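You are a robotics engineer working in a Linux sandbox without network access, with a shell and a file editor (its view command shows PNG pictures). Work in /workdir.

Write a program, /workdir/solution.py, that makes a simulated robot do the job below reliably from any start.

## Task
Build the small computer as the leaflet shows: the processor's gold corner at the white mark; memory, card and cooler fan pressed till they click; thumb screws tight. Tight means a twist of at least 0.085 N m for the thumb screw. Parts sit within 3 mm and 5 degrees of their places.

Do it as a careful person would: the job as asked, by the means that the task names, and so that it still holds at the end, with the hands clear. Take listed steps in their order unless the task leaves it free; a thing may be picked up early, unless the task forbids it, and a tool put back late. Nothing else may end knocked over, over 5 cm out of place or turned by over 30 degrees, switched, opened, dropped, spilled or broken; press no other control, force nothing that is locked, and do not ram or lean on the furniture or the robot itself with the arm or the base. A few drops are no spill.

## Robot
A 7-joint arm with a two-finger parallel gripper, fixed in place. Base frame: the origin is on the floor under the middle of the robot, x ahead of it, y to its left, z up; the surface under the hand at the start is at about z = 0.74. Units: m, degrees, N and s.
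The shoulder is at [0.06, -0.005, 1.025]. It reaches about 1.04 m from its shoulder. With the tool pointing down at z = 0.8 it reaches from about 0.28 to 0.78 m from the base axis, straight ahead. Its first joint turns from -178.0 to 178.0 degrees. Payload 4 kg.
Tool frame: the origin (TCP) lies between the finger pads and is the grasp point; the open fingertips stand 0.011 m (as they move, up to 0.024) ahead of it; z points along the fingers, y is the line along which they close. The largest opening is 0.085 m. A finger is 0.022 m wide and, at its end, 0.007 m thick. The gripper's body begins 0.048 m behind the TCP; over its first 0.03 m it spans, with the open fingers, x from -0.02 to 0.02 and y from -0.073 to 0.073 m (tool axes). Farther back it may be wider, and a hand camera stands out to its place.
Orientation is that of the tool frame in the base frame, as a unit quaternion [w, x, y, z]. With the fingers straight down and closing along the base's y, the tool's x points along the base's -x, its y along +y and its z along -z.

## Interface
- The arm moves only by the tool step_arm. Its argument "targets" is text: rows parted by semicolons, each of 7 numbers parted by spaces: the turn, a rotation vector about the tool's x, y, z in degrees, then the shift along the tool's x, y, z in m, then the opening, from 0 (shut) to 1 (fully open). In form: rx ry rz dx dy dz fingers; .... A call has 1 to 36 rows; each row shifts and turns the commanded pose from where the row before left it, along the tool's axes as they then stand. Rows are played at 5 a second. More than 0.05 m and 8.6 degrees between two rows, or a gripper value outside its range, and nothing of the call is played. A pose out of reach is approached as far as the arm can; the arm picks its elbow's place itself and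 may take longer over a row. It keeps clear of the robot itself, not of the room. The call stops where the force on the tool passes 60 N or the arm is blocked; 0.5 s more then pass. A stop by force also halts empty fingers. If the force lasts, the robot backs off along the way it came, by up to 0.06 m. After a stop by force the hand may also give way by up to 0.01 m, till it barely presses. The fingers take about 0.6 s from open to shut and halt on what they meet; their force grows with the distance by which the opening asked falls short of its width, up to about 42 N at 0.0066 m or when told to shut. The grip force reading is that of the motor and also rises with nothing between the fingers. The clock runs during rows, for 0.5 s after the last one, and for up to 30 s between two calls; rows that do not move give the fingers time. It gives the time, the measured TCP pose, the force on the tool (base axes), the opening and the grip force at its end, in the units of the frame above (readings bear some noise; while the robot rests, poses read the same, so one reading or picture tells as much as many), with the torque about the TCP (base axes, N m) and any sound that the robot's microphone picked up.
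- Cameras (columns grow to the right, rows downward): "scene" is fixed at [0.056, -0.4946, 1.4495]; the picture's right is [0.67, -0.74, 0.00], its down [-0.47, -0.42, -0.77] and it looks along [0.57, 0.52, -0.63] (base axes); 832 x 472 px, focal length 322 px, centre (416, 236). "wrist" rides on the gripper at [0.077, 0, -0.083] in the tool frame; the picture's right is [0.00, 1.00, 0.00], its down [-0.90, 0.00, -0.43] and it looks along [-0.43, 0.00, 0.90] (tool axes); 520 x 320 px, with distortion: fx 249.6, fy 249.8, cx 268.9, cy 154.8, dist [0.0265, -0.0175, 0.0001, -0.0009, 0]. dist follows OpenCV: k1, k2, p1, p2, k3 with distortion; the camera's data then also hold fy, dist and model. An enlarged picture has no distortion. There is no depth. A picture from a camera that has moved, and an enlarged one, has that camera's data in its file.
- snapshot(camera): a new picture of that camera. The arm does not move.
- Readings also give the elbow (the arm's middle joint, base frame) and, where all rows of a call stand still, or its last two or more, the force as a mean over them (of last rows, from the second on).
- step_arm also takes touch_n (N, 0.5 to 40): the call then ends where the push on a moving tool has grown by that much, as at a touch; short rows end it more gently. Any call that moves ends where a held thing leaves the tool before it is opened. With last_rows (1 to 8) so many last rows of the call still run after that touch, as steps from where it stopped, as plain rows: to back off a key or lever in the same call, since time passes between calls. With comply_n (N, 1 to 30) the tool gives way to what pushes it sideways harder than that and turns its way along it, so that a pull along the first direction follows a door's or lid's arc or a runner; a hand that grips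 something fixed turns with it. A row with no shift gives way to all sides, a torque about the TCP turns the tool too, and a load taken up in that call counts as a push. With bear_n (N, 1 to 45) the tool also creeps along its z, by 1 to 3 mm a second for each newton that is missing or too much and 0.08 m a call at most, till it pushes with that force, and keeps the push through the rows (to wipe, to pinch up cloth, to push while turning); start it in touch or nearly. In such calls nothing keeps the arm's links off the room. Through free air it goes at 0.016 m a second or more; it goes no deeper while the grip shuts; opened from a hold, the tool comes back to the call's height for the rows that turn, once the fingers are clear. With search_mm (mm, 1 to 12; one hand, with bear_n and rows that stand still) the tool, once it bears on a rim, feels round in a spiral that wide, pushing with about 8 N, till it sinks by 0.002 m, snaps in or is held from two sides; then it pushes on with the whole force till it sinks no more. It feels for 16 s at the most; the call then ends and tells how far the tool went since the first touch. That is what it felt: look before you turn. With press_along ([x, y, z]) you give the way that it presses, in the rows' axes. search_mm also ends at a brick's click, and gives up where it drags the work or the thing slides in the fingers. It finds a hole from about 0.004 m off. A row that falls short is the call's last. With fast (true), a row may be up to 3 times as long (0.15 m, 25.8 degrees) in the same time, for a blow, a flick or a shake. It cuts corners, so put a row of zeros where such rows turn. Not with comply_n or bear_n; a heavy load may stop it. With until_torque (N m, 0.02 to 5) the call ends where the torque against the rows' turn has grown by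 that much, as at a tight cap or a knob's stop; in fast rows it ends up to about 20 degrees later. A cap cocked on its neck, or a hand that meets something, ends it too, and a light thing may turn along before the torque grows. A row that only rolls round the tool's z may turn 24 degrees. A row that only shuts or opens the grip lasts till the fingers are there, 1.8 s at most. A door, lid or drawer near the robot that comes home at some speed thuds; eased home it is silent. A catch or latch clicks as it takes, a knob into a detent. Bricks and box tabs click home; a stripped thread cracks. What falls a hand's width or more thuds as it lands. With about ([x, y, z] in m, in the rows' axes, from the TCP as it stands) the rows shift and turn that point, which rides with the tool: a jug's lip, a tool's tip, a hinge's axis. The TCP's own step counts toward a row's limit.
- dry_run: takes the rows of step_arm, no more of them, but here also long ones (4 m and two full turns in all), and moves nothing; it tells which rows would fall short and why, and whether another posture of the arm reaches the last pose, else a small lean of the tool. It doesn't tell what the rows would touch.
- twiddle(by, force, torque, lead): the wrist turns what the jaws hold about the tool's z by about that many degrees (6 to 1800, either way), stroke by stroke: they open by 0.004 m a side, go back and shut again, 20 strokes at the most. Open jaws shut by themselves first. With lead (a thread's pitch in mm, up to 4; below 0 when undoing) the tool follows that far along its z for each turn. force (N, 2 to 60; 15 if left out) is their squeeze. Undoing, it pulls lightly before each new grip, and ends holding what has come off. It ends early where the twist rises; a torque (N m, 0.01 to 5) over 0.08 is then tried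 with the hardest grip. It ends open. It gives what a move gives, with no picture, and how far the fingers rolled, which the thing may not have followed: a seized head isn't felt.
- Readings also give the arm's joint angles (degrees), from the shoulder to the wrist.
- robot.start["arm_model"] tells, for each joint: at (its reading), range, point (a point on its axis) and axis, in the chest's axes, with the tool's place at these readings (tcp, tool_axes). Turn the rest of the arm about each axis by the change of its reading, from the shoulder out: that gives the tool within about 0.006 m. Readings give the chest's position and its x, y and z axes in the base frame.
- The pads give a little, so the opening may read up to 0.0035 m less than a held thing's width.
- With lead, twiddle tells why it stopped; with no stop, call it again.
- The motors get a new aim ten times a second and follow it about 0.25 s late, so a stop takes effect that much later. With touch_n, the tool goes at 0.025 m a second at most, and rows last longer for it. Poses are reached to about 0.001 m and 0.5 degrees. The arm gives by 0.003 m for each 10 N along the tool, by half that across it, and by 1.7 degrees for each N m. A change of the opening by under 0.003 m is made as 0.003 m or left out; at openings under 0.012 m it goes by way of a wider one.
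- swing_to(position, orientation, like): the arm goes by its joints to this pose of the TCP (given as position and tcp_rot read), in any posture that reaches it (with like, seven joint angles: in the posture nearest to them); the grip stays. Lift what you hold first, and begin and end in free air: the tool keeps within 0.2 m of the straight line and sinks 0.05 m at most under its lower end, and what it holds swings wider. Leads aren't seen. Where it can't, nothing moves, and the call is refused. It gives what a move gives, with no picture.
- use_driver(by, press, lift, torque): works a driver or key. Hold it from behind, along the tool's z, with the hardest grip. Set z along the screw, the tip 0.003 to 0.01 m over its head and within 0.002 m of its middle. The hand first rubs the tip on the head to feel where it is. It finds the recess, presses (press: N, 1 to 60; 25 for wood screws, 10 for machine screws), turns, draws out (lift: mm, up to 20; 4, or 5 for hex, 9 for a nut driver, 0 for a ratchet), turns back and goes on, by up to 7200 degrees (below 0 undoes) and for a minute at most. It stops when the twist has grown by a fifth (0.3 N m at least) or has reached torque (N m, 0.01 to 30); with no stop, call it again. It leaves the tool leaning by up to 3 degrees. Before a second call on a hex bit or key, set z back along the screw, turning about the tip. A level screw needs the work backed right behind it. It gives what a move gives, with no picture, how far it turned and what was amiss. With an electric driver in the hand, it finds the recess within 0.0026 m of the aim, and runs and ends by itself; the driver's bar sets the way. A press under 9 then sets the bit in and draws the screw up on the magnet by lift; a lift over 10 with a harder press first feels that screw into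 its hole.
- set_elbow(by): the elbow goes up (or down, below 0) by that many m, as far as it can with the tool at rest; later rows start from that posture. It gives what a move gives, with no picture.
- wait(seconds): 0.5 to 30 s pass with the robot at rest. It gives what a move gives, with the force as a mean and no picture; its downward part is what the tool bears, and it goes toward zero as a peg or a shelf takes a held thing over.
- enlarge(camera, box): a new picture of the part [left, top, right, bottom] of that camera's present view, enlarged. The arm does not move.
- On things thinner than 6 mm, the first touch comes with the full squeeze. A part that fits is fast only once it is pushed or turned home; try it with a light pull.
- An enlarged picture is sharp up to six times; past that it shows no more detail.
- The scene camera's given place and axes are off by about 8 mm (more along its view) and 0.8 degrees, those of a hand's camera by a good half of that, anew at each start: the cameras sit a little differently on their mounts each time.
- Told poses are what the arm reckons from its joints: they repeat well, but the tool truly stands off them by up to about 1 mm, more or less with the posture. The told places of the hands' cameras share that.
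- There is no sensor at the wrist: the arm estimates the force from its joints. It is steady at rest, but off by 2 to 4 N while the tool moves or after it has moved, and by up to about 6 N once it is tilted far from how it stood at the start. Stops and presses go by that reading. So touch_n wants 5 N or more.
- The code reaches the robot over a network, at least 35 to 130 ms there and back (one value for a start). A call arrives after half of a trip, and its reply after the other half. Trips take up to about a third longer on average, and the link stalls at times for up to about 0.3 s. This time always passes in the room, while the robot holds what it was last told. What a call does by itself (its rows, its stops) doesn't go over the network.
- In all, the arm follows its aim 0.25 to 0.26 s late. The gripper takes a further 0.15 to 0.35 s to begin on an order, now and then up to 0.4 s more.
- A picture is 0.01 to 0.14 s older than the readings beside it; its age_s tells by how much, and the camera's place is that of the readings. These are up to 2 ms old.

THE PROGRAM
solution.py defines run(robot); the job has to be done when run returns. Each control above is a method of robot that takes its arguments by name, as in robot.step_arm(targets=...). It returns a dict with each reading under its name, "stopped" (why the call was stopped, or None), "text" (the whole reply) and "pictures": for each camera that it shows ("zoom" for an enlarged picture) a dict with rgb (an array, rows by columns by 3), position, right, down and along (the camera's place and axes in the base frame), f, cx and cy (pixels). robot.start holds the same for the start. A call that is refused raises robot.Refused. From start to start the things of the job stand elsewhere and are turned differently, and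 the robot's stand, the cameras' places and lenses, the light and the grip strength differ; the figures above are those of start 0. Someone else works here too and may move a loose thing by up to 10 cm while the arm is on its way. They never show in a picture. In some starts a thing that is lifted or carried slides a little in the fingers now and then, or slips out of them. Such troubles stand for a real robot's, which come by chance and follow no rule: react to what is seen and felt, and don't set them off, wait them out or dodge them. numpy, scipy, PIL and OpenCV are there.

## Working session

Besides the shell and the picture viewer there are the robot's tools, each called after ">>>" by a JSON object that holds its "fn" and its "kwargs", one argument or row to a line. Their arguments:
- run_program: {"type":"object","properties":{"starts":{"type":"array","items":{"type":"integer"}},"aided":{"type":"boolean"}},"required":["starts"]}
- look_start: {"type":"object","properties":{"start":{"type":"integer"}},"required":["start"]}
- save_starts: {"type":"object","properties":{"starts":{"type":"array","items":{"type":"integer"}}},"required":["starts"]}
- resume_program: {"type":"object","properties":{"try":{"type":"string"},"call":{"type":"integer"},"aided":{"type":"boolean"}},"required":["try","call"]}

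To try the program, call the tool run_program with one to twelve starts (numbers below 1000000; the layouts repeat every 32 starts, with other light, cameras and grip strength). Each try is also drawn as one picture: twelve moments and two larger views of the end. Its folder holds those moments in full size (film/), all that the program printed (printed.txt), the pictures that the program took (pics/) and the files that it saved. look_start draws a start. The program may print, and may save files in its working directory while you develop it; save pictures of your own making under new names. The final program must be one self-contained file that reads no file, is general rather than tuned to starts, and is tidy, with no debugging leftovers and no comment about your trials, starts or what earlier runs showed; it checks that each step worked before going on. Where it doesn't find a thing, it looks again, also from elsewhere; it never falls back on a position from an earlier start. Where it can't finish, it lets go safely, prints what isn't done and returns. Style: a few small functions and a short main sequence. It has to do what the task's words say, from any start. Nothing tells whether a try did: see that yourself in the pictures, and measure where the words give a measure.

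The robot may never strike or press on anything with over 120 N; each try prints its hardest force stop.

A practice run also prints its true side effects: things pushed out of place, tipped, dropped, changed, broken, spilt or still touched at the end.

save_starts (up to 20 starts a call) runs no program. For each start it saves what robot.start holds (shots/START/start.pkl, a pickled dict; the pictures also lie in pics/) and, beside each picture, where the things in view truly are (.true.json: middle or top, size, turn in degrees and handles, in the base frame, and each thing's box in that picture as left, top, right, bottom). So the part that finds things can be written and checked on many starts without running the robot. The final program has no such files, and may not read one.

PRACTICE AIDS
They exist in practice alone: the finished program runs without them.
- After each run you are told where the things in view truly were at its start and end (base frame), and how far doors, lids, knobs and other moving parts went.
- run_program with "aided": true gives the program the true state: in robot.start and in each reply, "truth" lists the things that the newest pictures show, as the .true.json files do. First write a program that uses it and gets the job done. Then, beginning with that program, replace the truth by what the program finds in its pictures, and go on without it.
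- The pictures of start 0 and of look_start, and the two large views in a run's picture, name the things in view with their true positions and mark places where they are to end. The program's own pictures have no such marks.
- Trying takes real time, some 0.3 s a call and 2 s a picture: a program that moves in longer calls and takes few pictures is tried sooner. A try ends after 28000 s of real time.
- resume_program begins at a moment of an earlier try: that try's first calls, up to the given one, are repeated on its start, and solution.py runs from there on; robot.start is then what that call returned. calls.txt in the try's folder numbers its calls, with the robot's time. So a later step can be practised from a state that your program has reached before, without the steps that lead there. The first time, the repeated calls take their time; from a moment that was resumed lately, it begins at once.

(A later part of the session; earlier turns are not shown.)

```bash
cd /workdir && cat src/a_base* src/b_models* | cut -c1-200 | head -420
```

```text
"""Builds the small computer in the order of its leaflet.

Every part is described by a few coloured prisms. Parts are found, and measured
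on the table, in the hand and in their places, by fitting those prisms to
pictures of the hand camera. Lengths are in mm, angles in degrees, and a pose
is a 4 x 4 matrix.
"""
from collections import namedtuple
from contextlib import suppress
from functools import lru_cache
from itertools import product

import cv2
import numpy as np
from scipy.optimize import least_squares
from scipy.spatial.distance import cdist
from scipy.spatial.transform import Rotation

TABLE_Z, FLOOR_Z = 740.0, 748.0
SHOULDER = np.array([60.0, 0.0, 1025.0])


# ---------------------------------------------------------------- geometry

def frame(x=0.0, y=0.0, z=0.0, rx=0.0, ry=0.0, rz=0.0):
    """The pose with this shift and this rotation vector."""
    pose = np.eye(4)
    pose[:3, :3] = Rotation.from_rotvec([rx, ry, rz], degrees=True).as_matrix()
    pose[:3, 3] = x, y, z
    return pose


def offsets(pose):
    """The six numbers from which frame() makes this pose."""
    return np.r_[pose[:3, 3], Rotation.from_matrix(pose[:3, :3]).as_rotvec(degrees=True)]


inv = np.linalg.inv
norm = np.linalg.norm


def moved(pose, points):
    return np.asarray(points) @ pose[:3, :3].T + pose[:3, 3]


def wrapped(angle):
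    return (angle + 180.0) % 360.0 - 180.0


def yaw_of(pose):
    return np.degrees(np.arctan2(pose[1, 0], pose[0, 0]))


def bearing(point):
    return np.degrees(np.arctan2(point[..., 1] - SHOULDER[1], point[..., 0] - SHOULDER[0]))


def raised(pose, height):
    return frame(z=height) @ pose


Solid = namedtuple("Solid", "normals limits starts ends colour")


def prism(corners, z0, z1, colour):
    """An upright solid on a convex, counter-clockwise outline."""
    corners = np.array(corners, float)
    sides = np.roll(corners, -1, 0) - corners
    out = np.c_[sides[:, 1], -sides[:, 0]] / norm(sides, axis=1)[:, None]
    low, high = (np.c_[corners, np.full(len(corners), z)] for z in (z0, z1))
    return Solid(normals=np.r_[np.c_[out, np.zeros(len(out))], [[0, 0, 1], [0, 0, -1]]],
                 limits=np.r_[(out * corners).sum(1), z1, -z0],
                 starts=np.r_[high, low, low],
                 ends=np.r_[np.roll(high, -1, 0), np.roll(low, -1, 0), high],
                 colour=np.array(colour, float))


def box(x0, x1, y0, y1, z0, z1, colour):
    (x0, x1), (y0, y1) = sorted((x0, x1)), sorted((y0, y1))
    return prism([(x0, y0), (x1, y0), (x1, y1), (x0, y1)], z0, z1, colour)


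def disc(x, y, radius, z0, z1, colour, sides=20):
    turn = np.arange(sides) * 2 * np.pi / sides
    return prism(np.c_[x + radius * np.cos(turn), y + radius * np.sin(turn)], z0, z1, colour)


def placed(solids, pose):
    """The solids, carried to the pose."""
    return [Solid(normals, solid.limits + normals @ pose[:3, 3], moved(pose, solid.starts), moved(pose, solid.ends),
                  solid.colour) for solid in solids for normals in [solid.normals @ pose[:3, :3].T]]


def corners(solids, pose=np.eye(4)):
    return moved(pose, np.concatenate([solid.starts for solid in solids]))


def extent(solids, pose=np.eye(4)):
    """The low and the high corner of the box round the solids."""
    points = corners(solids, pose)
    return np.array([points.min(0), points.max(0)])


def middle_of(solids):
    return extent(solids).mean(0)


def footprint(solids, pose):
    return cv2.convexHull(corners(solids, pose)[:, :2].astype(np.float32))


def edge_points(solids, spacing=4.0):
    starts, ends = corners(solids), np.concatenate([solid.ends for solid in solids])
    return np.concatenate([np.linspace(a, b, 2 + int(min(norm(b - a) / spacing, 100))) for a, b in zip(starts, ends)])


def distance(points, solids):
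    """Roughly how far the nearest of a set of points lies outside the solids; for several sets, for each."""
    columns = np.ascontiguousarray(np.swapaxes(points, -1, -2))
    return np.min([(solid.normals @ columns - solid.limits[:, None]).max(-2).min(-1) for solid in solids], 0, initial=np.inf)


# ---------------------------------------------------------------- the parts

TABLE = np.array([160.0, 165.0, 155.0])
GREEN, LEAF, MINT, TEAL = (52, 82, 52), (80, 132, 88), (82, 158, 108), (120, 139, 137)
BLUE, AZURE, PURPLE, RED, PINK = (55, 76, 130), (58, 97, 165), (145, 100, 143), (182, 62, 53), (148, 86, 77)
YELLOW, GOLD, BRASS, BRONZE = (245, 205, 70), (200, 175, 100), (205, 165, 65), (105, 85, 48)
BLACK, DARK, SHADED, STEEL, GREY = (50, 48, 45), (94, 93, 92), (135, 130, 120), (160, 150, 135), (165, 166, 164)
SLATE, SILVER, CREAM, WHITE, GLARE = (140, 143, 146), (200, 197, 190), (205, 192, 168), (232, 227, 217), (400, 390, 370)
BOTH = (-1, 1)
SIDEWAYS = frame(rx=90) @ frame(ry=90)


def guides(x, y, a, b, along_a, along_b, height, colour):
    """Four angles, 3 thick, round the corners of a rectangle with half sides a and b."""
    return [solid for i in BOTH for j in BOTH for solid in (
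        box(x + i * a, x + i * (a + 3), y + j * (b + 3), y + j * (b - along_b), 0, height, colour),
        box(x + i * a, x + i * (a - along_a), y + j * b, y + j * (b + 3), 0, height, colour))]


def funnel(pose, inner, outer, length, height, chamfer, colour):
    """Two walls along the pose's x, bevelled towards the gap between them."""
    shape = [(inner, 0), (outer, 0), (outer, height), (inner + chamfer, height), (inner, height - chamfer)]
    return [solid for turn in (0, 180)
            for solid in placed([prism(shape, -length, length, colour)], pose @ frame(rz=turn) @ SIDEWAYS)]


def slot(pose, length, post_height, colour):
    return [*funnel(pose, 1, 3.65, length, 7.4, 1.2, colour),
            *funnel(pose @ frame(rz=90), length, length + 3.6, 3.65, post_height, 1.55, CREAM)]


SCREW_HOLES = ((-145, -67.5), (9, 53.5), (53, -40))
CASE_PINS = ((10, -68.5), (-145, 86.5))
CASE = [
    box(-158, 158, -99, 99, -2.7, 0, GREY), box(-158, 158, 96, 99, 0, 62, GREY), box(-158, 158, -99, -96, 0, 16, GREY),
    *(box(side * 155, side * 158, -99, 99, 0, 16, GREY) for side in BOTH),
    *(disc(x, y, 5, 0, 8, BRASS, 6) for x, y in SCREW_HOLES + CASE_PINS),
    *(disc(x, y, 2.1, 0, 8.02, BLACK, 6) for x, y in SCREW_HOLES),
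    *(disc(x, y, 2, 0, 12.6, BRASS, 10) for x, y in CASE_PINS),
    disc(-68, 9.5, 6, 0, 8, BLACK), *(box(33, 73, y, y + 8, 0, 8, GREY) for y in (-6, 74)),
    *guides(53, 38, 21.6, 54.6, 11, 11, 15.5, GREY), *guides(121, 22, 28.6, 70.6, 12, 12, 10.5, GREY),
    *guides(53, -80, 30.6, 8.1, 8, 8.1, 24, BLACK)]

BOARD = [
    box(-85, 85, -85, 85, -1.6, 0, GREEN), prism([(-17.1, -13.1), (-0.8, -13.1), (-17.1, 3.3)], 0, 0.02, WHITE),
    *(disc(x, y, radius, 0, z, colour) for x, y in ((-77, 77), (77, 44), (-77, -77), (78, -78))
      for radius, z, colour in ((5.1, 0.02, GOLD), (2.5, 0.04, DARK))),
    *(box(x0, x1, 65, 84, 0, z, colour) for x0, x1, z, colour in (
        (-49, -33, 26, STEEL), (-30, -14, 16, STEEL), (-10, 22, 13, BLUE), (26, 42, 26, STEEL), (47, 60, 22, PINK))),
    *(disc(x, y, 3.2, 0, 7.5, WHITE, 12) for x, y in (
        *((-14 + 9 * k, 55) for k in range(6)), (-44, 46), (-44, 29), (-44, 20), (62, -12), (62, -21))),
    *(box(-50.05 + 3.73 * k, -48.35 + 3.73 * k, -20, 4, 0, 20, BLACK) for k in range(7)),
    box(-9, 37, -5, 41, 0, 2.9, BLACK), box(-2.9, 30.9, 1.1, 34.9, 0, 3, BRONZE), box(8.8, 19.2, 10.8, 25.2, 0, 3.1, BLACK),
    *(disc(x, 18, 2, 0, 18.4, STEEL, 10) for x in (-20, 48)), box(72.2, 81.8, -25.6, 17.6, 0, 11, CREAM),
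    *slot(frame(6, -38), 66.95, 12.9, BLUE), *slot(frame(6, -60), 66.95, 12.9, BLUE), *slot(frame(-68, 36, rz=90), 22.6, 8.9, CREAM)]

SCREW = [disc(0, 0, 6.95, 18.1, 30, RED), disc(0, 0, 4.5, 7.9, 18.1, RED), disc(0, 0, 2.05, 1, 7.9, STEEL, 10)]
PROCESSOR = [box(-18.9, 18.9, -18.8, 18.8, 0, 1.2, GREEN), box(-16.75, 16.75, -9.05, 9.05, 0, 1.8, CREAM),
             box(-14.8, 14.8, -15.3, 15.3, 0, 4.2, CREAM), prism([(-14.1, -14.45), (-3, -14.45), (-14.1, -3.3)], 0, 4.22, YELLOW),
             box(-17, 17, -17, 17, -0.02, 1, BRONZE), box(-5.2, 5.2, -7.2, 7.2, -0.04, 1, BLACK)]
HEATSINK = [box(-27, 27, -27, 27, 0, 4, DARK), box(-40.7, 40.7, -6.9, 6.9, 0, 2.8, SILVER),
            *(box(-27, 27, 6.5 * k - 1.05, 6.5 * k + 1.05, 0, 28, SILVER) for k in range(-4, 5)),
            *(disc(side * 34, 0, 2.8, 0, 2.82, DARK) for side in BOTH),
            *(disc(side * 20, side * 20, 1.9, 20, 31.6, CREAM, 10) for side in BOTH)]
COOLER = [box(-25, 25, -25, 25, 0, 15, BLACK), disc(0, 0, 9.2, 0, 15.2, MINT)]
CARD = [box(-0.75, 0.75, -44, 44, 8, 48, LEAF), box(0, 0.77, -26, 18, 35.7, 43.8, WHITE),
        box(-0.75, 0.75, -24, 20, 0, 9, LEAF), box(-0.77, 0.77, -23.3, 19.2, 0.1, 4.2, GOLD),
        box(0, 13, 24, 44, 12, 27, STEEL), box(0, 5, -38, -16, 12, 29.8, BLACK), box(0, 2.9, 2, 16, 14, 23.8, BLACK)]
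MEMORY = [box(-66.6, 66.6, -0.68, 0.68, 0, 30, GREEN), box(-62.1, 62.1, -2.5, 2.5, 9, 31, AZURE),
          box(-56, -10, -2.52, 0, 13, 27.3, WHITE), box(-64.6, 64.6, -0.7, 0.7, 0.2, 3.4, GOLD)]
POWER = [box(-27.9, 27.9, -69.9, 69.9, 0, 42, SILVER), box(-22, 22, -62.2, -30.1, 0, 42.02, YELLOW),
         box(-22, 22, -24.2, 16.1, 0, 42.02, WHITE), *(box(-20, 20, 26.1 + 6 * k, 29.1 + 6 * k, 0, 42.02, BLACK) for k in range(7))]
CAGE = [box(-20.9, 20.9, -53.9, 53.9, 0, 3, BLACK), box(-9, 9, -87.3, -53, 0, 2, TEAL), disc(0, -78, 2.8, 0, 2.02, GREY),
        *funnel(frame(), 50.8, 54.1, 17.9, 46, 1.55, TEAL),
        *(wall for x in (-12.5, 12.5) for wall in funnel(frame(x, rz=90), 5.35, 8.55, 54.05, 46, 1.55, TEAL)),
        *(box(side * 21, side * 21.1, 12 * k - 42.1, 12 * k - 37.1, 13.8, 35.9, BLACK) for side in BOTH for k in range(7))]
DRIVE = [box(-4.63, 4.63, -49.8, 49.8, 0.3, 70, BLACK), box(0, 4.65, -48.2, 48.2, 2, 69.3, GREY),
         box(0, 4.67, -35, 35, 8, 50, WHITE), box(0, 4.67, -35, 35, 50, 63.5, PURPLE),
         box(-3.3, -1, -49.82, 0, 16, 50, GOLD)]
FAN = placed([box(-30, 30, -30, 30, -7.5, 7.5, WHITE), disc(0, 0, 28, -7.52, 7.52, SHADED),
              *(strut for side in BOTH for strut in placed([box(-28, 28, -1.5, 1.5, -7.53, 0, WHITE)], frame(rz=45 * side))),
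              disc(0, 0, 12, -7.54, 7.54, WHITE), disc(0, 0, 11, 0, 7.56, SLATE)], frame(z=30, rx=90))
LEAFLET = placed([box(-210, 210, 0, 3, 0, 297, GLARE)], frame(y=-96, z=2, rx=-27))
LEAFLET_SPACE = placed([prism([(-100, 0), (97, 0), (42, 270)], -212, 212, WHITE)], SIDEWAYS)
TABLE_TOP = [box(-620, 700, -250, 500, -40, -8, TABLE)]
SURROUNDINGS = [box(-900, -600, -600, 900, -8, 900, WHITE), box(690, 900, -250, 900, -8, 300, WHITE)]

# The fingers may close on a handle, a box, across the named axes, reaching down its sides by one of the depths.
Handle = namedtuple("Handle", "bounds across depths")
# A part lies on the table turned by one of its sides. On its stand it waits in the seats, whose slots also take it
# in other poses. Which way round it is shows best from the heading called front.
Kind = namedtuple("Kind", "solids handles sides symmetry stand seats slots front", defaults=(1, [], [frame()], [], None))
UP, OVER = [frame()], [frame(ry=180)]
ON_X, ON_Y = ([frame(ry=90 * side) for side in BOTH], [frame(rx=90 * side) for side in BOTH])
KINDS = {
    "mainboard": Kind(BOARD, [Handle((-50, -26, -20, 4, 0, 20), "xy", (16, 11))], UP, 1,
                      [box(-62, 62, -62, 62, 0, 14, DARK)], [frame(z=15.6)], UP),
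    "power unit": Kind(POWER, [Handle((-28, 28, -70, 70, 0, 42), "xz", (24, 17))], UP + ON_X + ON_Y + OVER),
    "memory": Kind(MEMORY, [Handle((-62, 62, -2.5, 2.5, 9, 31), "y", (14, 11)), Handle((-62, 62, -2.5, 2.5, 0, 31), "z", (4.5,))],
                   ON_Y, 1, [box(-55, 55, -30, 30, 0, 13, DARK)], [frame(y=y, z=5) for y in (-16, 16)],
                   UP + [frame(z=70.1) @ side @ frame(z=-15.5) for side in ON_X], 90),
    "thumb screw": Kind(SCREW, [Handle((-7, 7, -7, 7, 18, 30), "y", (9, 12.5)), Handle((-7, 7, -7, 7, 0.5, 30), "z", (11,))],
                        [frame(z=7, ry=90), frame(z=7, ry=127.5)] + OVER, 12,
                        [box(-60, 60, -18, 18, 0, 16, DARK)], [frame(x=x, z=8) for x in (-42, 0, 42)], UP),
    "cooler fan": Kind(COOLER, [Handle((-25, 25, -25, 25, 0, 15), "yz", (11,))], UP + OVER + ON_X[:1], 4),
    "processor": Kind(PROCESSOR, [Handle((-14.8, 14.8, -15.4, 15.4, 1.2, 4.2), "y", (2.8,)),
                                  Handle((-18.8, 18.8, -18.8, 18.8, 0, 1.2), "yx", (3.8,))],
                      UP + OVER + [frame(rx=75) @ frame(rz=turn) for turn in range(0, 360, 90)], 1,
                      [box(-25, 25, -25, 25, 0, 3.2, DARK), box(-12, 12, -12, 12, 0, 14, DARK)], [frame(z=14)], UP),
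    "cage": Kind(CAGE, [Handle((-21, 21, -54, 54, 0, 46), "xz", (22, 15))], UP + ON_X + ON_Y[:1] + OVER),
    "drive": Kind(DRIVE, [Handle((-4.7, 4.7, -50, 50, 0, 70), "x", (18, 13, 9, 7)), Handle((-4.7, 4.7, -50, 50, 0, 70), "z", (8.5,))],
                  ON_X + UP + ON_Y, 1, [box(-31, 31, -40, 40, 0, 23, DARK)], [frame(x=x, z=5) for x in (-17, 17)],
                  UP + [frame(z=49.8) @ side @ frame(z=-35) for side in ON_Y], 0),
    "card": Kind(CARD, [Handle((-0.75, 0.75, -44, 44, 8, 48), "x", (15, 11)), Handle((0.75, 13, 24, 44, 12, 27), "yz", (11, 8)),
                        Handle((-0.75, 0.75, -24, 20, 0, 48), "z", (6,))], ON_X, 1, [box(-14, 14, -25, 35, 0, 12, DARK)],
                 [frame(y=-0.5, z=4.8, ry=2.2)], [frame(ry=-2.2), frame(ry=-2.2) @ frame(0, 29, 45.2, rx=90)], 0),
    "heatsink": Kind(HEATSINK, [Handle((-27, 27, -27, 27, 0, 28), "yxz", (16,))], UP + ON_Y[:1] + OVER, 2),
    "case fan": Kind(FAN, [Handle((-30, 30, -7.5, 7.5, 0, 60), "yxz", (20, 13))], UP + ON_Y + ON_X + OVER, front=90)}

# A part goes to its place on its host. It meets guides at the entry height above that place. Below the seated
# height it only waits for its fastening; for the snug length before that, it goes on only under a push.
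Step = namedtuple("Step", "name host place entry seated fastening snug", defaults=(None, 0))
STEPS = [
    Step("mainboard", "case", frame(-67.5, 9.4, 9.6), 8, 2.6),
    Step("thumb screw", "case", frame(*SCREW_HOLES[0], 1.6), 9, 7.2, "screw"),
    Step("thumb screw", "case", frame(*SCREW_HOLES[1], 1.6), 9, 7.2, "screw"),
    Step("processor", "mainboard", frame(14, 18, 3), 4, 2.6),
    Step("heatsink", "mainboard", frame(14, 18, 7.1), 15, 5),
    Step("cooler fan", "heatsink", frame(0, 0, 28), 6.5, 4, "click"),
    Step("card", "mainboard", frame(-68, 38, 2.2), 7, 3.6, "click"),
    Step("memory", "mainboard", frame(6, -38, 2.2), 11, 6.8, "click", 3.7),
    Step("memory", "mainboard", frame(6, -60, 2.2), 11, 6.8, "click", 3.7),
    Step("power unit", "case", frame(121, 22, 0), 13, 5),
    Step("cage", "case", frame(53, 38, 8), 10, 4),
    Step("thumb screw", "case", frame(*SCREW_HOLES[2], 2), 9, 7.2, "screw"),
    Step("case fan", "case", frame(53, -80, 0), 26, 8),
    Step("drive", "cage", frame(-12.5, 0, 3), 43, 8),
    Step("drive", "cage", frame(12.5, 0, 3), 43, 8)]


def turns_of(name):
    """The turns that leave a part as it was."""
    return [frame(rz=turn) for turn in range(0, 360, 360 // KINDS[name].symmetry)]


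def lying(name, side):
    """The part over the origin, turned by the side and lifted by its shift off the plane z = 0."""
    low, high = extent(KINDS[name].solids, side)
    return frame(*-(low + high)[:2] / 2, side[2, 3] - low[2]) @ side


# ---------------------------------------------------------------- the hand

PAD_EDGE = [(11, -37.5), (11, -3.6), (10.5, -1.8), (9.2, -0.5), (7.4, 0)]
PAD = PAD_EDGE + [(-x, z) for x, z in PAD_EDGE[::-1]]


def fingertip(width):
    """How far ahead of the TCP the fingers end at this opening."""
    return 11 + np.sqrt(57.15 ** 2 - (width / 2 - 5) ** 2) - 43.15


def pads(width):
    pad = placed([prism(PAD, 0, 1.5, BLACK), prism(PAD, 1.5, 6.6, DARK)], frame(0, -width / 2, fingertip(width), rx=90))
    return pad + placed(pad, frame(rz=180))


def pad_points(tools, widths):
    """Points on the ends of the pads, for each of the tool's poses and openings."""
    x, z, y, side = np.array([(*corner, y, side) for corner in PAD + [(0, 0)] for y in (0, 6.6) for side in BOTH]).T
    points = np.stack(np.broadcast_arrays(x, side * (y + widths[:, None] / 2), z + fingertip(widths)[:, None], 1), 1)
    return np.swapaxes(tools[:, :3] @ points, 1, 2)


def gripper(width):
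    """The gripper behind its pads, in the tool's frame."""
    y, z = width / 2, fingertip(width)
    backing = [(y + 5, z - 53), (y + 32, z - 53), (y + 30, z - 45), (y + 13, z - 10), (y + 11, z - 5), (y + 5, z - 5)]
    links = [(5, -95), (64, -95), (max(y + 32.5, 64.5), -60), (y + 32, z - 47), (y + 15, z - 38), (y + 1, z - 38)]
    finger = placed([prism(backing, -8, 8, BLACK), prism(links, -19, 19, BLACK)], SIDEWAYS)
    return [*finger, *placed(finger, frame(rz=180)), disc(0, 0, 46, -330, -78, BLACK, 12)]


def hand(width):
    return pads(width) + gripper(width)


CAMERAS = [box(40, 103, -17, 17, -118, -75, BLACK), box(0, 82, -48, 48, -178, -135, WHITE)]
```

```bash
cd /workdir && cat src/c_vision* src/d_detect* | cut -c1-200 | head -420
```

```text
# ---------------------------------------------------------------- measuring in pictures

def camera_pose(data):
    pose = frame(*1000 * np.array(data["position"]))
    pose[:3, :3] = Rotation.from_matrix(np.c_[data["right"], data["down"], data["along"]]).as_matrix()
    return pose


class Picture:
    """An undistorted picture, with the camera's pose as told and as corrected by its mount."""

    def __init__(self, data, mount, blockers=()):
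        self.rgb = data["rgb"].astype(np.float32)
        self.focal, self.centre = data["f"], np.array([data["cx"], data["cy"]]) - 0.5
        self.told = camera_pose(data)
        self.pose, self.blockers = self.told @ mount, list(blockers)

    def pixels(self, points):
        """Where points, given in the camera's frame, appear."""
        return self.centre + self.focal * points[..., :2] / np.maximum(points[..., 2:], 1.0)

    def rays(self, pixels):
        return np.c_[(pixels - self.centre) / self.focal, np.ones(len(pixels))]

    def inside(self, pixels, margin):
        return ((pixels > margin) & (pixels < np.array(self.rgb.shape[1::-1]) - 1 - margin)).all(-1)


def sampled(image, pixels):
    pixels = pixels.astype(np.float32)
    return cv2.remap(image, pixels[..., 0], pixels[..., 1], cv2.INTER_LINEAR, borderMode=cv2.BORDER_REPLICATE)


def plain_view(camera, radius):
    """An empty picture from this camera pose that just takes in a ball round the origin."""
    return Picture(dict(rgb=np.zeros((400, 400, 3)), f=190 * norm(camera[:3, 3]) / radius, cx=200, cy=200, position=camera[:3, 3] / 1000,
                        right=camera[:3, 0], down=camera[:3, 1], along=camera[:3, 2]), frame())


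def shading(normals):
    return 0.7 + 0.3 * normals[..., 2:]


def trace(things, camera, rays):
    """Depth, shaded colour and normal of what each ray meets first among (solids, pose) pairs."""
    depth, colour, normal = np.full(len(rays), np.inf), np.tile(TABLE, (len(rays), 1)), np.zeros((len(rays), 3))
    for solids, pose in things:
        eye = inv(pose) @ camera
        along = rays @ eye[:3, :3].T
        for solid in solids:
            slope = along @ solid.normals.T + 1e-12
            reach = (solid.limits - solid.normals @ eye[:3, 3]) / slope
            entries = np.where(slope < 0, reach, -np.inf)
            entry = entries.max(1)
            hit = (entry > 0) & (entry < depth) & (entry < np.where(slope > 0, reach, np.inf).min(1))
            depth[hit] = entry[hit]
            normal[hit] = solid.normals[entries[hit].argmax(1)] @ pose[:3, :3].T
            colour[hit] = solid.colour * shading(normal[hit])
    return depth, colour, normal


Outline = namedtuple("Outline", "picture points across contrast")


def outline(picture, solids, pose, around=(), spacing=7.0):
    """Points on the edges that a part shows, with the direction and colour step across each."""
    view = inv(picture.pose) @ pose
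    starts, ends = (np.concatenate([getattr(s, end) for s in solids]) for end in ("starts", "ends"))
    span = picture.pixels(moved(view, ends)) - picture.pixels(moved(view, starts))
    length = norm(span, axis=1) + 1e-6
    count = np.minimum(np.diff(np.floor(np.cumsum(np.r_[0, length]) / spacing)), 150).astype(int)
    edge = np.repeat(np.arange(len(count)), count)
    share = (np.arange(len(edge)) - np.repeat(np.cumsum(count) - count, count) + 0.5) / count[edge]
    points = starts[edge] + (ends - starts)[edge] * share[:, None]
    across = (span[:, ::-1] * [1, -1] / length[:, None])[edge]
    seen = moved(view, points)
    pixels = picture.pixels(seen)
    things = [(solids, pose), *around]
    keep = np.flatnonzero(picture.inside(pixels, 4))
    keep = keep[trace(things + picture.blockers, picture.pose, picture.rays(pixels[keep]))[0] > seen[keep, 2] - 0.2]
    (_, left, facing), (_, right, other) = (
        trace(things, picture.pose, picture.rays(pixels[keep] + side * across[keep])) for side in (-1.2, 1.2))
    step = np.log(right / left)
    shows = (norm(step, axis=1) > 0.1) | (norm(facing - other, axis=1) > 0.7)
    contrast = (right - left) / (norm(right - left, axis=1)[:, None] + 1e-6) * (norm(step, axis=1) > 0.75)[:, None]
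    return Outline(picture, points[keep][shows], across[keep][shows], contrast[shows])


def edge_strength(step, contrast):
    """How strong a colour step is; where the model foretells its sign, only that sign counts."""
    return np.where(contrast.any(-1), np.maximum((step * contrast).sum(-1), 0), norm(step, axis=-1))


def edge_scores(line, pixels, blur):
    """For each row of candidate pixels, the summed evidence that the outline lies there."""
    image = line.picture.rgb
    smooth = cv2.GaussianBlur(image, (0, 0), blur)
    ahead, behind = (sampled(smooth, pixels + side * blur * line.across) for side in (1, -1))
    strength = edge_strength(ahead - behind, line.contrast.astype(np.float32)) / ((ahead + behind).mean(-1) + 40)
    return (strength / (strength + 0.12)).sum(1)


def edge_gaps(line, pixels, reach):
    """How far across the outline the best edge near each point lies, and how much it counts."""
    steps = np.arange(-np.ceil(2 * reach) - 1.5, np.ceil(2 * reach) + 2)
    smooth = cv2.GaussianBlur(line.picture.rgb, (0, 0), 0.7)
    path = pixels[:, None] + steps[:, None] * line.across[:, None]
    profile = np.mean([sampled(smooth, path + k * line.across[:, None, ::-1] * [1, -1]) for k in (-1.5, 0, 1.5)], 0)
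    strength = edge_strength(np.diff(profile, axis=1), line.contrast[:, None])
    before, middle, after = strength[:, :-2], strength[:, 1:-1], strength[:, 2:]
    gaps = steps[1:-2] + 0.5 + 0.5 * (before - after) / np.minimum(before - 2 * middle + after, -1e-6)
    clear = middle / (profile[:, 1:-2].mean(-1) + 40)
    weight = (middle > before) * (middle >= after) * clear ** 2 / (clear ** 2 + 0.03 ** 2) * np.exp(-(gaps / reach) ** 2)
    best = (np.arange(len(pixels)), weight.argmax(1))
    return np.where(weight[best] > 0, gaps[best], 0), weight[best]


def rates(project, values):
    """The change of projected pixels for each of the values."""
    here = project(values)
    return np.stack([(project(values + 0.01 * unit) - here) / 0.01 for unit in np.eye(len(values))], -1)


def refine(lines, projections, spread, reaches=(3, 2, 1.5, 1.2, 1.2)):
    """Values, with the prior spread given, that bring the outlines onto edges; and the share that matches."""
    values = np.zeros(len(spread))
    for reach in reaches:
        matrix = np.diag(1 / np.maximum(spread, 1e-4) ** 2)
        pull, weights = -matrix @ values, []
        for line, project in zip(lines, projections):
            gaps, weight = edge_gaps(line, project(values), reach)
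            rate = np.einsum("nij,ni->nj", rates(project, values), line.across)
            matrix += rate.T @ (rate * weight[:, None])
            pull += rate.T @ (gaps * weight)
            weights.append(weight)
        values = values + np.linalg.solve(matrix, pull)
    return values, np.mean(np.concatenate(weights))


def search(lines, projections, spread):
    """The values within the spread that score best, by ever finer random sampling."""
    zero, random = np.zeros(len(spread)), np.random.default_rng(0)
    linear = [(project(zero), rates(project, zero)) for project in projections]
    swing = max(np.sqrt(((rate * spread) ** 2).sum((1, 2)).mean()) for _, rate in linear)
    best, scale = zero[None], 1.0
    while scale == 1.0 or scale * swing > 3:
        count = 1500 if scale == 1.0 else 500
        tries = np.r_[best, best[random.integers(len(best), size=count)]
                      + random.uniform(-1, 1, (count, len(spread))) * spread * scale]
        tries = np.clip(tries, -1.3 * spread, 1.3 * spread)
        scores = 0
        for line, (pixels, rate) in zip(lines, linear):
            few = slice(None, None, 1 + len(pixels) // 300)
            thin = Outline(line.picture, *(part[few] for part in line[1:]))
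            scores += few.step * edge_scores(thin, pixels[few] + np.einsum("nij,kj->kni", rate[few], tries),
                                             max(1.0, scale * swing / 10))
        best, scale = tries[np.argsort(-scores)[:12]], scale / 2.5
    return best[0]


def fit(pictures, solids, pose, spread, around=(), pivot=None):
    """The pose of a part near the given one, and the share of its edges that the pictures confirm.

    The spread tells how far off the pose may be along and about the axes of the pivot, by default level ones.
    """
    if pivot is None:
        pivot = frame(*extent(solids, pose).mean(0), rz=yaw_of(pose))
    spread, inner = np.array(spread, float), inv(pivot) @ pose
    solids = placed(solids, inner)
    for stage in ("wide", "narrow", "fine"):
        lines = [line for line in (outline(p, solids, pivot, around) for p in pictures) if len(line.points) > 8]
        if not lines:
            return pose, 0.0
        projections = [lambda values, line=line, view=inv(line.picture.pose) @ pivot:
                       line.picture.pixels(moved(view @ frame(*values), line.points)) for line in lines]
        if stage == "fine":
            values, match = refine(lines, projections, np.minimum(spread, 1.0))
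        else:
            values = search(lines, projections, spread if stage == "wide" else spread / 5)
        pivot = pivot @ frame(*values)
    return pivot @ inner, match


def calibrate(sightings, mount):
    """Where the camera truly sits on the hand, from (picture, solids, pose, fixed) sightings of one thing and the pads."""
    marks = []
    for picture, solids, pose, fixed in sightings:
        points = outline(picture, solids, pose, spacing=40).points
        marks.append((picture, points, picture.pixels(moved(inv(picture.pose) @ pose, points)), pose if fixed is None else fixed))
    loose = [k for k, sighting in enumerate(sightings) if sighting[3] is None]

    def misses(values):
        camera, shifts = mount @ frame(*values[:6]), values[12:].reshape(-1, 6)
        poses = {k: marks[loose[0]][3] @ frame(*values[6:12]) @ frame(*shift) for k, shift in zip(loose, shifts)}
        errors = [(picture.pixels(moved(inv(picture.told @ camera) @ poses.get(k, pose), points)) - pixels).ravel()
                  * 5 / np.sqrt(len(points)) for k, (picture, points, pixels, pose) in enumerate(marks)]
        level = (marks[loose[0]][3] @ frame(*values[6:12]))[:2, 2] / 0.001
        return np.concatenate([*errors, (shifts / [0.3, 0.3, 0.3, 0.05, 0.05, 0.05]).ravel(), level])

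    return mount @ frame(*least_squares(misses, np.zeros(12 + 6 * len(loose)), loss="soft_l1").x[:6])


# ---------------------------------------------------------------- finding things on the table

CELL, LEVEL = 2.5, 6.0


def tone(rgb):
    """Colours in a scale where hue counts more than brightness."""
    logs = np.log(np.asarray(rgb, np.float32) + 20)
    return logs - 0.5 * logs.mean(-1, keepdims=True)


def pixel_grid(low, high, count):
    return np.stack(np.meshgrid(*np.linspace(low, high, count).T), -1).reshape(-1, 2)


def top_outline(solids):
    """Some 150 points on the edges that a thing shows from above, and the direction across each."""
    line = outline(plain_view(frame(z=2e4, rx=180), np.abs(corners(solids)).max()), solids, frame(), spacing=3)
    few = np.linspace(0, len(line.points) - 1, 150).astype(int)
    return line.points[few], np.degrees(np.arctan2(-line.across[few, 1], line.across[few, 0]))


def edge_field(image):
    """At every other pixel, the doubled direction across an edge, as a vector that is the longer the clearer the edge."""
    dx, dy = (cv2.Sobel(image, -1, *order)[..., :3] for order in ((1, 0), (0, 1)))
    field = cv2.GaussianBlur(np.dstack([part @ np.ones(3, np.float32) for part in (dx * dx - dy * dy, 2 * dx * dy)]), (0, 0), 0.7)[::2, ::2]
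    return field / (norm(field, axis=2, keepdims=True) + 0.5)


class Chart:
    """The edges that several pictures show over a rectangle of the table, height by height."""

    def __init__(self, pictures, origin, size):
        self.pictures, self.origin, self.layers = pictures, origin, {}
        self.columns, self.rows = (int(side / CELL) for side in size)
        self.images = []
        for picture in pictures:
            size = picture.rgb.shape[1::-1]
            hidden = trace(picture.blockers, picture.pose, picture.rays(pixel_grid([0, 0], size, 80)))[0] < np.inf
            clear = cv2.erode(1 - hidden.reshape(80, 80).astype(np.float32), None, borderValue=0)
            self.images.append(np.dstack([np.log(cv2.GaussianBlur(picture.rgb, (0, 0), 0.6) + 30), cv2.resize(clear, size)]))

    def layer(self, level):
        """For each of twelve directions, how well the pictures agree on an edge at this height."""
        if level not in self.layers:
            total, seen = 0, 0.3
            for picture, image in zip(self.pictures, self.images):
                view = inv(picture.pose) @ self.origin @ frame(z=level * LEVEL)
                lens = np.c_[np.diag([picture.focal] * 2 + [0])[:, :2], [*picture.centre, 1]]
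                flat = cv2.warpPerspective(image, lens @ (view[:3, [0, 1, 3]] * [CELL / 2, CELL / 2, 1]),
                                           (2 * self.columns, 2 * self.rows), flags=cv2.INTER_LINEAR | cv2.WARP_INVERSE_MAP)
                weight = flat[::2, ::2, 3:] ** 4
                total, seen = total + weight * edge_field(flat), seen + weight
            turn = np.radians(30 * np.arange(12))
            self.layers[level] = np.moveaxis(total / seen @ [np.cos(turn), np.sin(turn)] * 100, 2, 0).astype(np.int16)
        return self.layers[level]

    def candidates(self, solids, taken, count):
        """The likeliest poses of a thing, away from the (solids, pose) pairs already taken."""
        points, across = top_outline(solids)
        radius, levels = norm(points[:, :2], axis=1).max(), np.round(points[:, 2] / LEVEL).astype(int)
        rim = int(radius / CELL) + 2
        cells = np.stack(np.meshgrid(np.arange(self.columns), np.arange(self.rows), [0]), -1).reshape(-1, 3) * CELL
        free = np.ones((self.rows, self.columns), np.uint8)
        for other, pose in taken:
            cv2.fillConvexPoly(free, np.round(footprint(other, inv(self.origin) @ pose) / CELL).astype(np.int32), 0)
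        layers = {level: np.pad(self.layer(level) * free, ((0, 0), (rim, rim), (rim, rim))) for level in set(levels)}
        yaws = np.linspace(0, 360, 4 * int(max(radius, 40) / 2.5), endpoint=False)
        scores = np.zeros((len(yaws), self.rows, self.columns), np.int16)
        for score, yaw in zip(scores, yaws):
            spots = np.round(moved(frame(rz=yaw), points)[:, :2] / CELL).astype(int) + rim
            for (x, y), level, direction in zip(spots, levels, np.round((across + yaw) / 15).astype(int) % 12):
                score += layers[level][direction, y:y + self.rows, x:x + self.columns]
        best = scores.max(0)
        peaks = np.flatnonzero(best == cv2.dilate(best, np.ones((9, 9))))
        return [self.origin @ frame(*cells[k], rz=yaws[scores.reshape(len(yaws), -1)[:, k].argmax()])
                for k in peaks[np.argsort(-best.flat[peaks])[:count]]]


def colour_errors(picture, solids, poses):
    """How ill each of a thing's possible poses explains the colours at the spots where these poses differ."""
    extent = np.concatenate([picture.pixels(corners(solids, inv(picture.pose) @ pose)) for pose in poses])
    pixels = pixel_grid(extent.min(0), extent.max(0), 110)
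    traces = [trace([(solids, pose)], picture.pose, picture.rays(pixels)) for pose in poses]
    nearest = np.min([depth for depth, _, _ in traces], 0)
    keep = picture.inside(pixels, 1) & (nearest < trace(picture.blockers, picture.pose, picture.rays(pixels))[0])
    telling = norm(np.ptp([tone(colour[keep]) for _, colour, _ in traces], axis=0), axis=1) > 0.25
    if telling.sum() < 30:
        return np.ones(len(poses))
    seen = tone(sampled(cv2.GaussianBlur(picture.rgb, (0, 0), 1.0), pixels[None, keep])[0])
    misses = [seen - tone(colour[keep]) for _, colour, _ in traces]
    light = np.median(np.mean(misses, 0)[~telling], 0) if (~telling).sum() > 100 else 0
    return np.array([np.minimum(((miss[telling] - light) ** 2).sum(1), 1).mean() for miss in misses])
```

```bash
cd /workdir && cat src/e_* src/f_* | cut -c1-200 | head -420
```

```text
# ---------------------------------------------------------------- the arm

FULL_OPENING, UPPER_ARM, FOREARM, WRIST_TO_TCP = 85.3, 420.8, 314.4, 309.5
CAMERA_TILT = 25.4
STILL = np.zeros(6)


class Trouble(Exception):
    """A step did not work."""


class Slipped(Trouble):
    """The part has left the fingers."""


class Refusal(Trouble):
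    """The robot does not take an order."""


def hand_pose(point, heading, pitch=0.0):
    """The tool pointing down, its camera towards the heading, pitched about the closing line."""
    return frame(*point, rz=heading) @ frame(rx=180) @ frame(ry=pitch)


def heading_of(tool):
    return np.degrees(np.arctan2(tool[..., 1, 0] + tool[..., 0, 1], tool[..., 0, 0] - tool[..., 1, 1]))


def lean_of(tool):
    return np.degrees(np.arctan2(norm(tool[..., :2, 2], axis=-1), -tool[..., 2, 2]))


def pose_terms(tool):
    """The tool's position, the level rotation vector by which it leans, and its heading without that lean."""
    axis = np.cross([0, 0, -1], tool[:3, 2])
    return np.r_[tool[:3, 3], axis / (norm(axis) + 1e-12) * lean_of(tool), heading_of(tool)]


def wrist_of(tool):
    return tool[..., :3, 3] - WRIST_TO_TCP * tool[..., :3, 2]


def wrist_roll(tool):
    """About the angle of the last joint in this pose, with the elbow up."""
    return wrapped(heading_of(tool) - bearing(wrist_of(tool)))


def reachable(tool):
    """Whether the arm takes this pose with the elbow up and some room left in its joints."""
    wrist = wrist_of(tool) - SHOULDER
    span, out = norm(wrist, axis=-1), norm(wrist[..., :2], axis=-1)
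    slope = np.arctan2(wrist[..., 2], out) - np.arccos(
        np.clip((span ** 2 + FOREARM ** 2 - UPPER_ARM ** 2) / (2 * span * FOREARM), -1, 1))
    bend = np.cos(slope) * (wrist[..., :2] * tool[..., :2, 2]).sum(-1) / out + np.sin(slope) * tool[..., 2, 2]
    return (span > 248) & (span < UPPER_ARM + FOREARM - 8) & (out > 110) & (bend > np.cos(np.radians(110)))


class Arm:
    """Moves the tool, takes pictures and keeps the latest readings."""

    def __init__(self, robot):
        self.robot, self.opening, self.clicked = robot, FULL_OPENING, False
        self.read(robot.start)
        self.lens = robot.start["pictures"]["wrist"]
        self.camera, self.mount = inv(self.tool) @ camera_pose(self.lens), frame()

    def read(self, reply):
        self.stopped, self.joints = reply["stopped"], reply["joint angles"]
        self.tool = frame(*1000 * np.array(reply["position"]))
        self.tool[:3, :3] = Rotation.from_quat(np.roll(reply["tcp_rot"], -1)).as_matrix()
        self.width, self.elbow = 1000 * reply["gripper_width"], 1000 * np.array(reply["elbow"])
        self.force = np.array(reply.get("mean force", reply["wrist_force"]), float)
        self.clicked |= any(sound in str(reply.get("heard")) for sound in ("click", "snap"))
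        if self.stopped and "left the tool" in self.stopped:
            raise Slipped("it slipped out of the fingers")

    def call(self, control, **arguments):
        try:
            self.read(getattr(self.robot, control)(**arguments))
        except self.robot.Refused as refusal:
            raise Refusal("the robot refused: %s" % refusal) from refusal

    def play(self, steps, **options):
        """Plays steps, each the six offsets in the tool's frame, until one stops."""
        rows = [" ".join("%.6f" % value for value in (*step[3:], *step[:3] / 1000, min(self.opening / FULL_OPENING, 1)))
                for step in steps]
        for first in range(0, len(rows), 36):
            self.call("step_arm", targets=";".join(rows[first:first + 36]), **options)
            if self.stopped:
                return

    def path(self, goals, pace=36.0):
        """The poses on the way from goal to goal, turning so that the last joint stays within its range."""
        poses, roll = [self.tool], self.joints[6] + wrapped(wrist_roll(self.tool) - self.joints[6])
        for goal in goals:
            start = pose_terms(poses[-1])
            change = pose_terms(goal) - start
            swing = wrapped(bearing(wrist_of(goal)) - bearing(wrist_of(poses[-1])))
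            change[6] = wrist_roll(goal) - roll + swing if abs(wrapped(change[6])) > 15 else wrapped(change[6])
            roll += change[6] - swing
            count = int(np.ceil(max(norm(change[:3]) / pace, (norm(change[3:6]) + abs(change[6])) / 6.5, 0.1)))
            share = np.arange(1, count + 1) / count
            poses += [frame(*terms[:6]) @ hand_pose([0, 0, 0], terms[6])
                      for terms in start + np.outer(share - 0.04 * np.sin(2 * np.pi * share), change)]
        return poses

    def go(self, *goals, pace=36.0, rest=2, **options):
        poses = self.path(goals, pace)
        self.play([offsets(inv(a) @ b) for a, b in zip(poses, poses[1:])] + [STILL] * rest, **options)

    def is_at(self, goal):
        error = offsets(inv(self.tool) @ goal)
        return not self.stopped and norm(error[:3]) < 8 and norm(error[3:]) < 6

    def move(self, *goals, **options):
        """Goes through free air."""
        self.go(*goals, **options)
        if not self.is_at(goals[-1]):
            raise Trouble("the arm did not get where it should")

    def align(self, goal):
        """Goes through free air and takes out most of what the joints' friction leaves over."""
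        unloaded = self.force
        self.move(goal, pace=12.0)
        for _ in range(4):
            error = offsets(inv(self.tool) @ goal)
            if (np.abs(error) < 0.5).all() or norm(self.force - unloaded) > 12:
                return
            self.move(self.tool @ frame(*0.6 * error))

    def shift(self, vector, pace, rest=1, **options):
        """Shifts the commanded pose by a vector in the base frame."""
        count = int(np.ceil(norm(vector) / pace + 1e-6))
        self.play([np.r_[self.tool[:3, :3].T @ vector / count, 0, 0, 0]] * count + [STILL] * rest, **options)

    def is_caught(self):
        """Tries whether what the fingers hold is kept from moving along their closing line."""
        across = self.tool[:3, 1]
        self.shift(3 * across, 1.5, rest=3)
        start = self.tool
        self.shift(-6 * across, 1.5, rest=3)
        travel = (start - self.tool)[:3, 3] @ across
        self.shift(3 * across, 1.5, rest=2)
        note("travel", travel)  #D
        return travel < 3.8

    def press(self, push, unloaded, point, target):
        """Presses with a growing force till a click or the push is reached, then lets up.

        The point, given in the tool's frame, is kept over the target, from which the arm's give would drive it outward.
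        """
        aim, outward = self.tool[:3, 3], frame(rz=bearing(target))[:3, 0]
        for _ in range(16):
            load = self.force - unloaded
            if self.clicked or load[2] > push - 2 or moved(self.tool, point)[2] < target[2] - 4:
                break
            deeper = 0.45 * min(push - load[2], 5 + load[2] / 3, 9)
            sideways = (0.6 * (target - moved(self.tool, point)) + 0.15 * load) * [1, 1, 0] - 0.12 * deeper * outward
            self.shift(sideways - [0, 0, deeper], 1.2, rest=3)
            aim = aim + sideways - [0, 0, deeper]
            note("      p", (moved(self.tool, point) - target) @ frame(rz=bearing(target))[:3, :3], (self.force - unloaded) @ frame(rz=bearing(target))[:3, :3])  #D
            if self.stopped:
                return
        self.shift(self.tool[:3, 3] - aim, 5.0, rest=3)

    def grip(self, opening):
        self.opening = opening
        self.play([STILL] * 3)

    def raise_elbow(self):
        """Puts the elbow up again if it has wandered to the side."""
        sideways = frame(rz=bearing(wrist_of(self.tool)))[:3, 1]
        if abs((self.elbow - SHOULDER) @ sideways) > 110:
            self.call("set_elbow", by=0.2)

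    def swing(self, goal):
        """Goes by the joints to the goal, and arrives with the elbow up."""
        quaternion = np.roll(Rotation.from_matrix(goal[:3, :3]).as_quat(), 1)
        self.call("swing_to", position=(goal[:3, 3] / 1000).tolist(), orientation=quaternion.tolist(),
                  like=[float(bearing(goal[:3, 3])), 20, 0, 80, 0, 80, float(wrist_roll(goal))])

    def look(self, points=None, margin=8.0):
        """A picture of the hand camera, enlarged on the points if there are any."""
        size = np.array(self.lens["rgb"].shape[1::-1])
        low, high = np.zeros(2), size
        if points is not None:
            seen = moved(inv(self.tool @ self.camera @ self.mount), points)
            pixels = [self.lens["cx"], self.lens["cy"]] + self.lens["f"] * seen[:, :2] / np.maximum(seen[:, 2:], 1)
            low, high = np.clip([pixels.min(0) - margin, pixels.max(0) + margin], 0, size)
        half = max(*(high - low) / size, 0.17) * size / 2
        middle = np.clip((low + high) / 2, half, size - half)
        reply = self.robot.enlarge(camera="wrist", box=[int(round(v)) for v in (*middle - half, *middle + half)])
        picture = Picture(reply["pictures"]["zoom"], self.mount)
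        self.tool = picture.told @ inv(self.camera)
        picture.blockers = [(hand(self.width - 1.2), self.tool)]
        return picture


# ---------------------------------------------------------------- the bench

LOOK_Z, KIT_Z, LANE_Y = 1045.0, 815.0, 20.0
SURVEY_SPOTS = ((-360, -70), (-140, -130), (100, -130), (340, -130), (470, 0), (300, 100), (-60, 60))


def view_pose(spot, target=None):
    """The tool high over the bench, its camera near the spot and looking straight down or towards the target."""
    heading = bearing(spot)
    outward = frame(rz=heading)[:3, 0]
    for radius in np.arange(np.clip((spot - SHOULDER) @ outward, 350, 750), 340, -10):
        tilt = 0 if target is None else np.degrees(np.arctan2((target - SHOULDER) @ outward - radius, 400)) - 5
        tool = hand_pose([*(SHOULDER + (radius - 34) * outward)[:2], LOOK_Z], heading, CAMERA_TILT + np.clip(tilt, -14, 15))
        if reachable(tool):
            break
    return tool


class Lot:
    """Parts of one kind that wait together: of the kit, on their stand if they have one, or loose ones."""

    def __init__(self, name, pose=None, seats=None):
        self.name, self.kind, self.pose, self.loose = name, KINDS[name], pose, seats is not None
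        self.stand, self.seats = ([], seats) if self.loose else (self.kind.stand, list(self.kind.seats))
        self.missed = False

    def give_up(self, seat):
        """Strikes out the part in this seat, and gives its pose."""
        self.seats = [other for other in self.seats if other is not seat]
        return self.pose @ seat

    def solids(self, but=None):
        return self.stand + [solid for seat in self.seats if seat is not but for solid in placed(self.kind.solids, seat)]


class Bench:
    """What is known of the case, the parts built into it, the kit round it and the part in the hand."""

    def __init__(self, arm, case):
        self.arm, self.case, self.leaflet = arm, case, None
        self.built, self.lots = [("case", CASE, frame())], [Lot(name) for name in KINDS]
        self.load, self.gripped, self.held, self.doubtful = [], None, None, False
        self.lost = None

    def assembly(self):
        return [solid for _, solids, pose in self.built for solid in placed(solids, pose)]

    def things(self, but=None):
        """All that stands on the table, as (solids, pose) pairs."""
        lots = [(lot.solids(), lot.pose) for lot in self.lots if lot is not but and lot.pose is not None and lot.solids()]
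        return [(self.assembly(), self.case), *lots, (LEAFLET_SPACE, self.leaflet)]

    def poses_of(self, name):
        """Where the parts of a kind are known to be."""
        waiting = [lot.pose @ seat for lot in self.lots if lot.name == name and lot.pose is not None for seat in lot.seats]
        return waiting + [self.case @ pose for other, _, pose in self.built if other == name]

    def goal(self, step):
        if isinstance(step.host, Lot):
            return step.host.pose @ step.place
        return self.case @ next(pose for name, _, pose in self.built if name == step.host) @ step.place

    def unwind(self):
        """Rises high and takes the arm's plain posture again, if the arm finds a way there."""
        spot = SHOULDER + moved(frame(rz=bearing(moved(self.case, [0, -100, 0]))), [400, 0, 75])
        self.arm.go(raised(self.arm.tool, max(LOOK_Z - self.arm.tool[2, 3], 0)))
        with suppress(Refusal):
            self.arm.swing(hand_pose(spot, bearing(spot)))

    def route(self, goal):
        """A way that takes the hand and its load over the kit and past the front of the leaflet."""
        start = self.arm.tool
        moving = hand(self.arm.width) + CAMERAS + (placed(self.load, self.held) if self.load else [])
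        top = max(KIT_Z, *(extent(*thing)[1, 2] for thing in self.things()[:-1]))
        below = max(tool[2, 3] - extent(moving, tool)[0, 2] for tool in self.arm.path([goal]))
        height = max(top + 25 + below, min(start[2, 3], goal[2, 3]))
        ends = [raised(tool, max(height - tool[2, 3], 0)) for tool in (start, goal)]
        lane = [frame(*self.case[:3, 1] * min(LANE_Y - moved(inv(self.case), tool[:3, 3])[1], 0)) @ tool for tool in ends]
        return ends[0], *(lane if height < LOOK_Z - 10 else []), ends[1], goal

    def travel(self, goal, rest=2):
        """Goes to the goal, and once more by way of the plain posture if the arm falls short or winds itself up."""
        arm = self.arm
        arm.go(*self.route(goal), rest=rest)
        if not arm.is_at(goal) or abs(arm.joints[2]) > 75 and not self.load:
            note("UNWIND", arm.joints)  #D
            self.unwind()
            arm.move(*self.route(goal), rest=rest)


def sight_pads(arm):
    """The open pads as the camera shows them."""
    solids, picture = pads(arm.width), arm.look()
    picture.blockers = []
    pose, _ = fit([picture], solids, arm.tool, [12, 12, 14, 0, 0, 0])
    picture = arm.look(corners(solids, pose), 20)
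    picture.blockers = []
    pose, match = fit([picture], solids, pose, [3, 3, 3, 0.6, 0.6, 0.6])
    return (picture, solids, pose, arm.tool), match


def find_case(arm):
    """Looks round from near the robot till the case is in view."""
    first = bearing(arm.tool[:3, 3])
    arm.move(raised(arm.tool, 1100 - arm.tool[2, 3]))
    for turn in (0, 35, -35, 70, -70, 15, -15):
        heading = np.clip(first, 20, 55) + turn
        spot = SHOULDER + moved(frame(rz=heading), [380, 0, 70])
        (arm.move if turn else arm.swing)(hand_pose(spot, heading, CAMERA_TILT + 10))
        arm.grip(FULL_OPENING)
        (picture, _, seen, tool), match = sight_pads(arm)
        if match > 0.55:
            arm.mount = arm.mount @ inv(picture.pose) @ frame(*(tool - seen)[:3, 3]) @ picture.pose
        picture = arm.look()
        chart = Chart([picture], frame(*SHOULDER[:2], TABLE_Z, rz=heading - 90) @ frame(-450, 250), (900, 500))
        for pose in chart.candidates(placed(CASE, frame(z=8)), [], 2):
            pose, match = fit([picture], CASE, pose @ frame(z=8), [5, 5, 5, 0.5, 0.5, 2])
            if match > 0.45:
                return pose
    raise Trouble("the case was not found")


def calibrate_camera(arm, case):
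    """Finds the camera's true place on the hand by looking at the pads, and at the case from several sides."""
    sightings, pad_sightings = [], []
    for x, y, turn, pitch in ((0, -60, 0, 25), (90, -20, -70, 10), (0, 10, 0, 0), (-90, -20, 70, 10), (0, -60, 0, 25)):
        arm.move(hand_pose(moved(case, [x, y, 190]), yaw_of(case) + 90 + turn, pitch), rest=4)
        picture = arm.look(corners(CASE, case))
        pose, match = fit([picture], CASE, case, [5, 5, 5, 0.7, 0.7, 1])
        if match > 0.45:
            sightings.append((picture, CASE, pose, None))
        sighting, match = sight_pads(arm)
        if match > 0.6:
            pad_sightings.append(sighting)
    if len(sightings) < 3 or not pad_sightings:
        raise Trouble("the hand camera could not be calibrated")
    arm.mount = calibrate(sightings + pad_sightings, arm.mount)
    pose, _ = fit([arm.look(corners(CASE, case))], CASE, case, [5, 5, 5, 0.7, 0.7, 1])
    return frame(*pose[:2, 3], FLOOR_Z, rz=yaw_of(pose))


def find_case_again(bench):
    """Looks where the case stands now, as it may have been pushed."""
    arm, solids = bench.arm, bench.assembly()
    arm.opening = FULL_OPENING
    bench.travel(view_pose(moved(bench.case, [0, -60, 0]), bench.case[:3, 3]), rest=4)
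    picture = arm.look(corners(CASE, bench.case), 70)
    chart = Chart([picture], bench.case @ frame(-320, -260), (640, 520))
    pose, match = max((fit([picture], solids, pose, [4, 4, 0, 0, 0, 2]) for pose in [bench.case, *chart.candidates(solids, [], 2)]),
                      key=lambda result: result[1])
    if match > 0.35:
        bench.case = pose


def survey(bench, shift=(0, 0)):
    """Looks over the whole bench and notes where the leaflet and the kit stand."""
    arm, pictures = bench.arm, []
    arm.opening = FULL_OPENING
    arm.move(raised(arm.tool, LOOK_Z - arm.tool[2, 3]))
    for spot in SURVEY_SPOTS:
        arm.move(view_pose(moved(bench.case, [*np.add(spot, shift), 0])))
        pictures.append(arm.look())
    if bench.leaflet is None:
        behind = [bench.case @ frame(x, y, -8) for x in (-70, 0, 50) for y in (240, 310)]
        bench.leaflet, _ = max((fit(pictures, LEAFLET, pose, [60, 50, 0, 0, 0, 16]) for pose in behind), key=lambda f: f[1])

    def confirm(lot, poses, enough):
        best = enough
        for pose in poses:
            nearest = sorted(pictures, key=lambda picture: norm((picture.pose - pose)[:2, 3]))[:3]
            pose, match = fit(nearest, lot.solids(), frame(*pose[:2, 3], TABLE_Z, rz=yaw_of(pose)), [3, 3, 0, 0, 0, 3])
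            if match > best:
                lot.pose, best = pose, match
            if match > 0.62:
                return

    waiting = [lot for lot in bench.lots if lot.seats and not lot.loose]
    for lot in waiting:
        known, lot.pose = lot.pose, None
        confirm(lot, [] if known is None else [known], 0.5)
    chart = Chart(pictures, bench.case @ frame(-640, -300, -8), (1380, 720))
    for count, enough in ((2, 0.55), (8, 0.42)):
        for lot in waiting:
            if lot.pose is None:
                confirm(lot, chart.candidates(lot.solids(), bench.things(), count), enough)


def inspect(bench, lot):
    """Looks at a lot from the side that tells which way round it is; tells whether it is there."""
    arm, kind, solids, pose = bench.arm, lot.kind, lot.solids(), lot.pose
    if kind.front is None:
        view = view_pose(moved(bench.case, [-60, -60, 0]) * 0.2 + pose[:3, 3] * 0.8, pose[:3, 3])
    else:
        face = pose @ frame(rz=kind.front)
        view = min((view_pose(moved(face, [side * 180, 0, 0]), pose[:3, 3]) for side in BOTH), key=lambda tool: (
            abs((inv(face) @ tool @ arm.camera)[0, 3]) < 110, norm(tool[:3, 3] - moved(bench.case, [100, -100, 0]))))
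    arm.opening = FULL_OPENING
    bench.travel(view)
    arm.raise_elbow()
    picture = arm.look(corners(solids, pose), 15)
    picture.blockers += bench.things(but=lot)
    poses, matches = zip(*(fit([picture], solids, pose @ frame(rz=turn), [5, 5, 0, 0, 0, 4])
                           for turn in range(0, 360 // kind.symmetry, 90 if lot.name == "processor" else 180)))
    best = np.argmax(25 * np.array(matches) - np.log(colour_errors(picture, solids, poses)))
    lot.pose = poses[best] if matches[best] > 0.4 else None
    return lot.pose is not None
```

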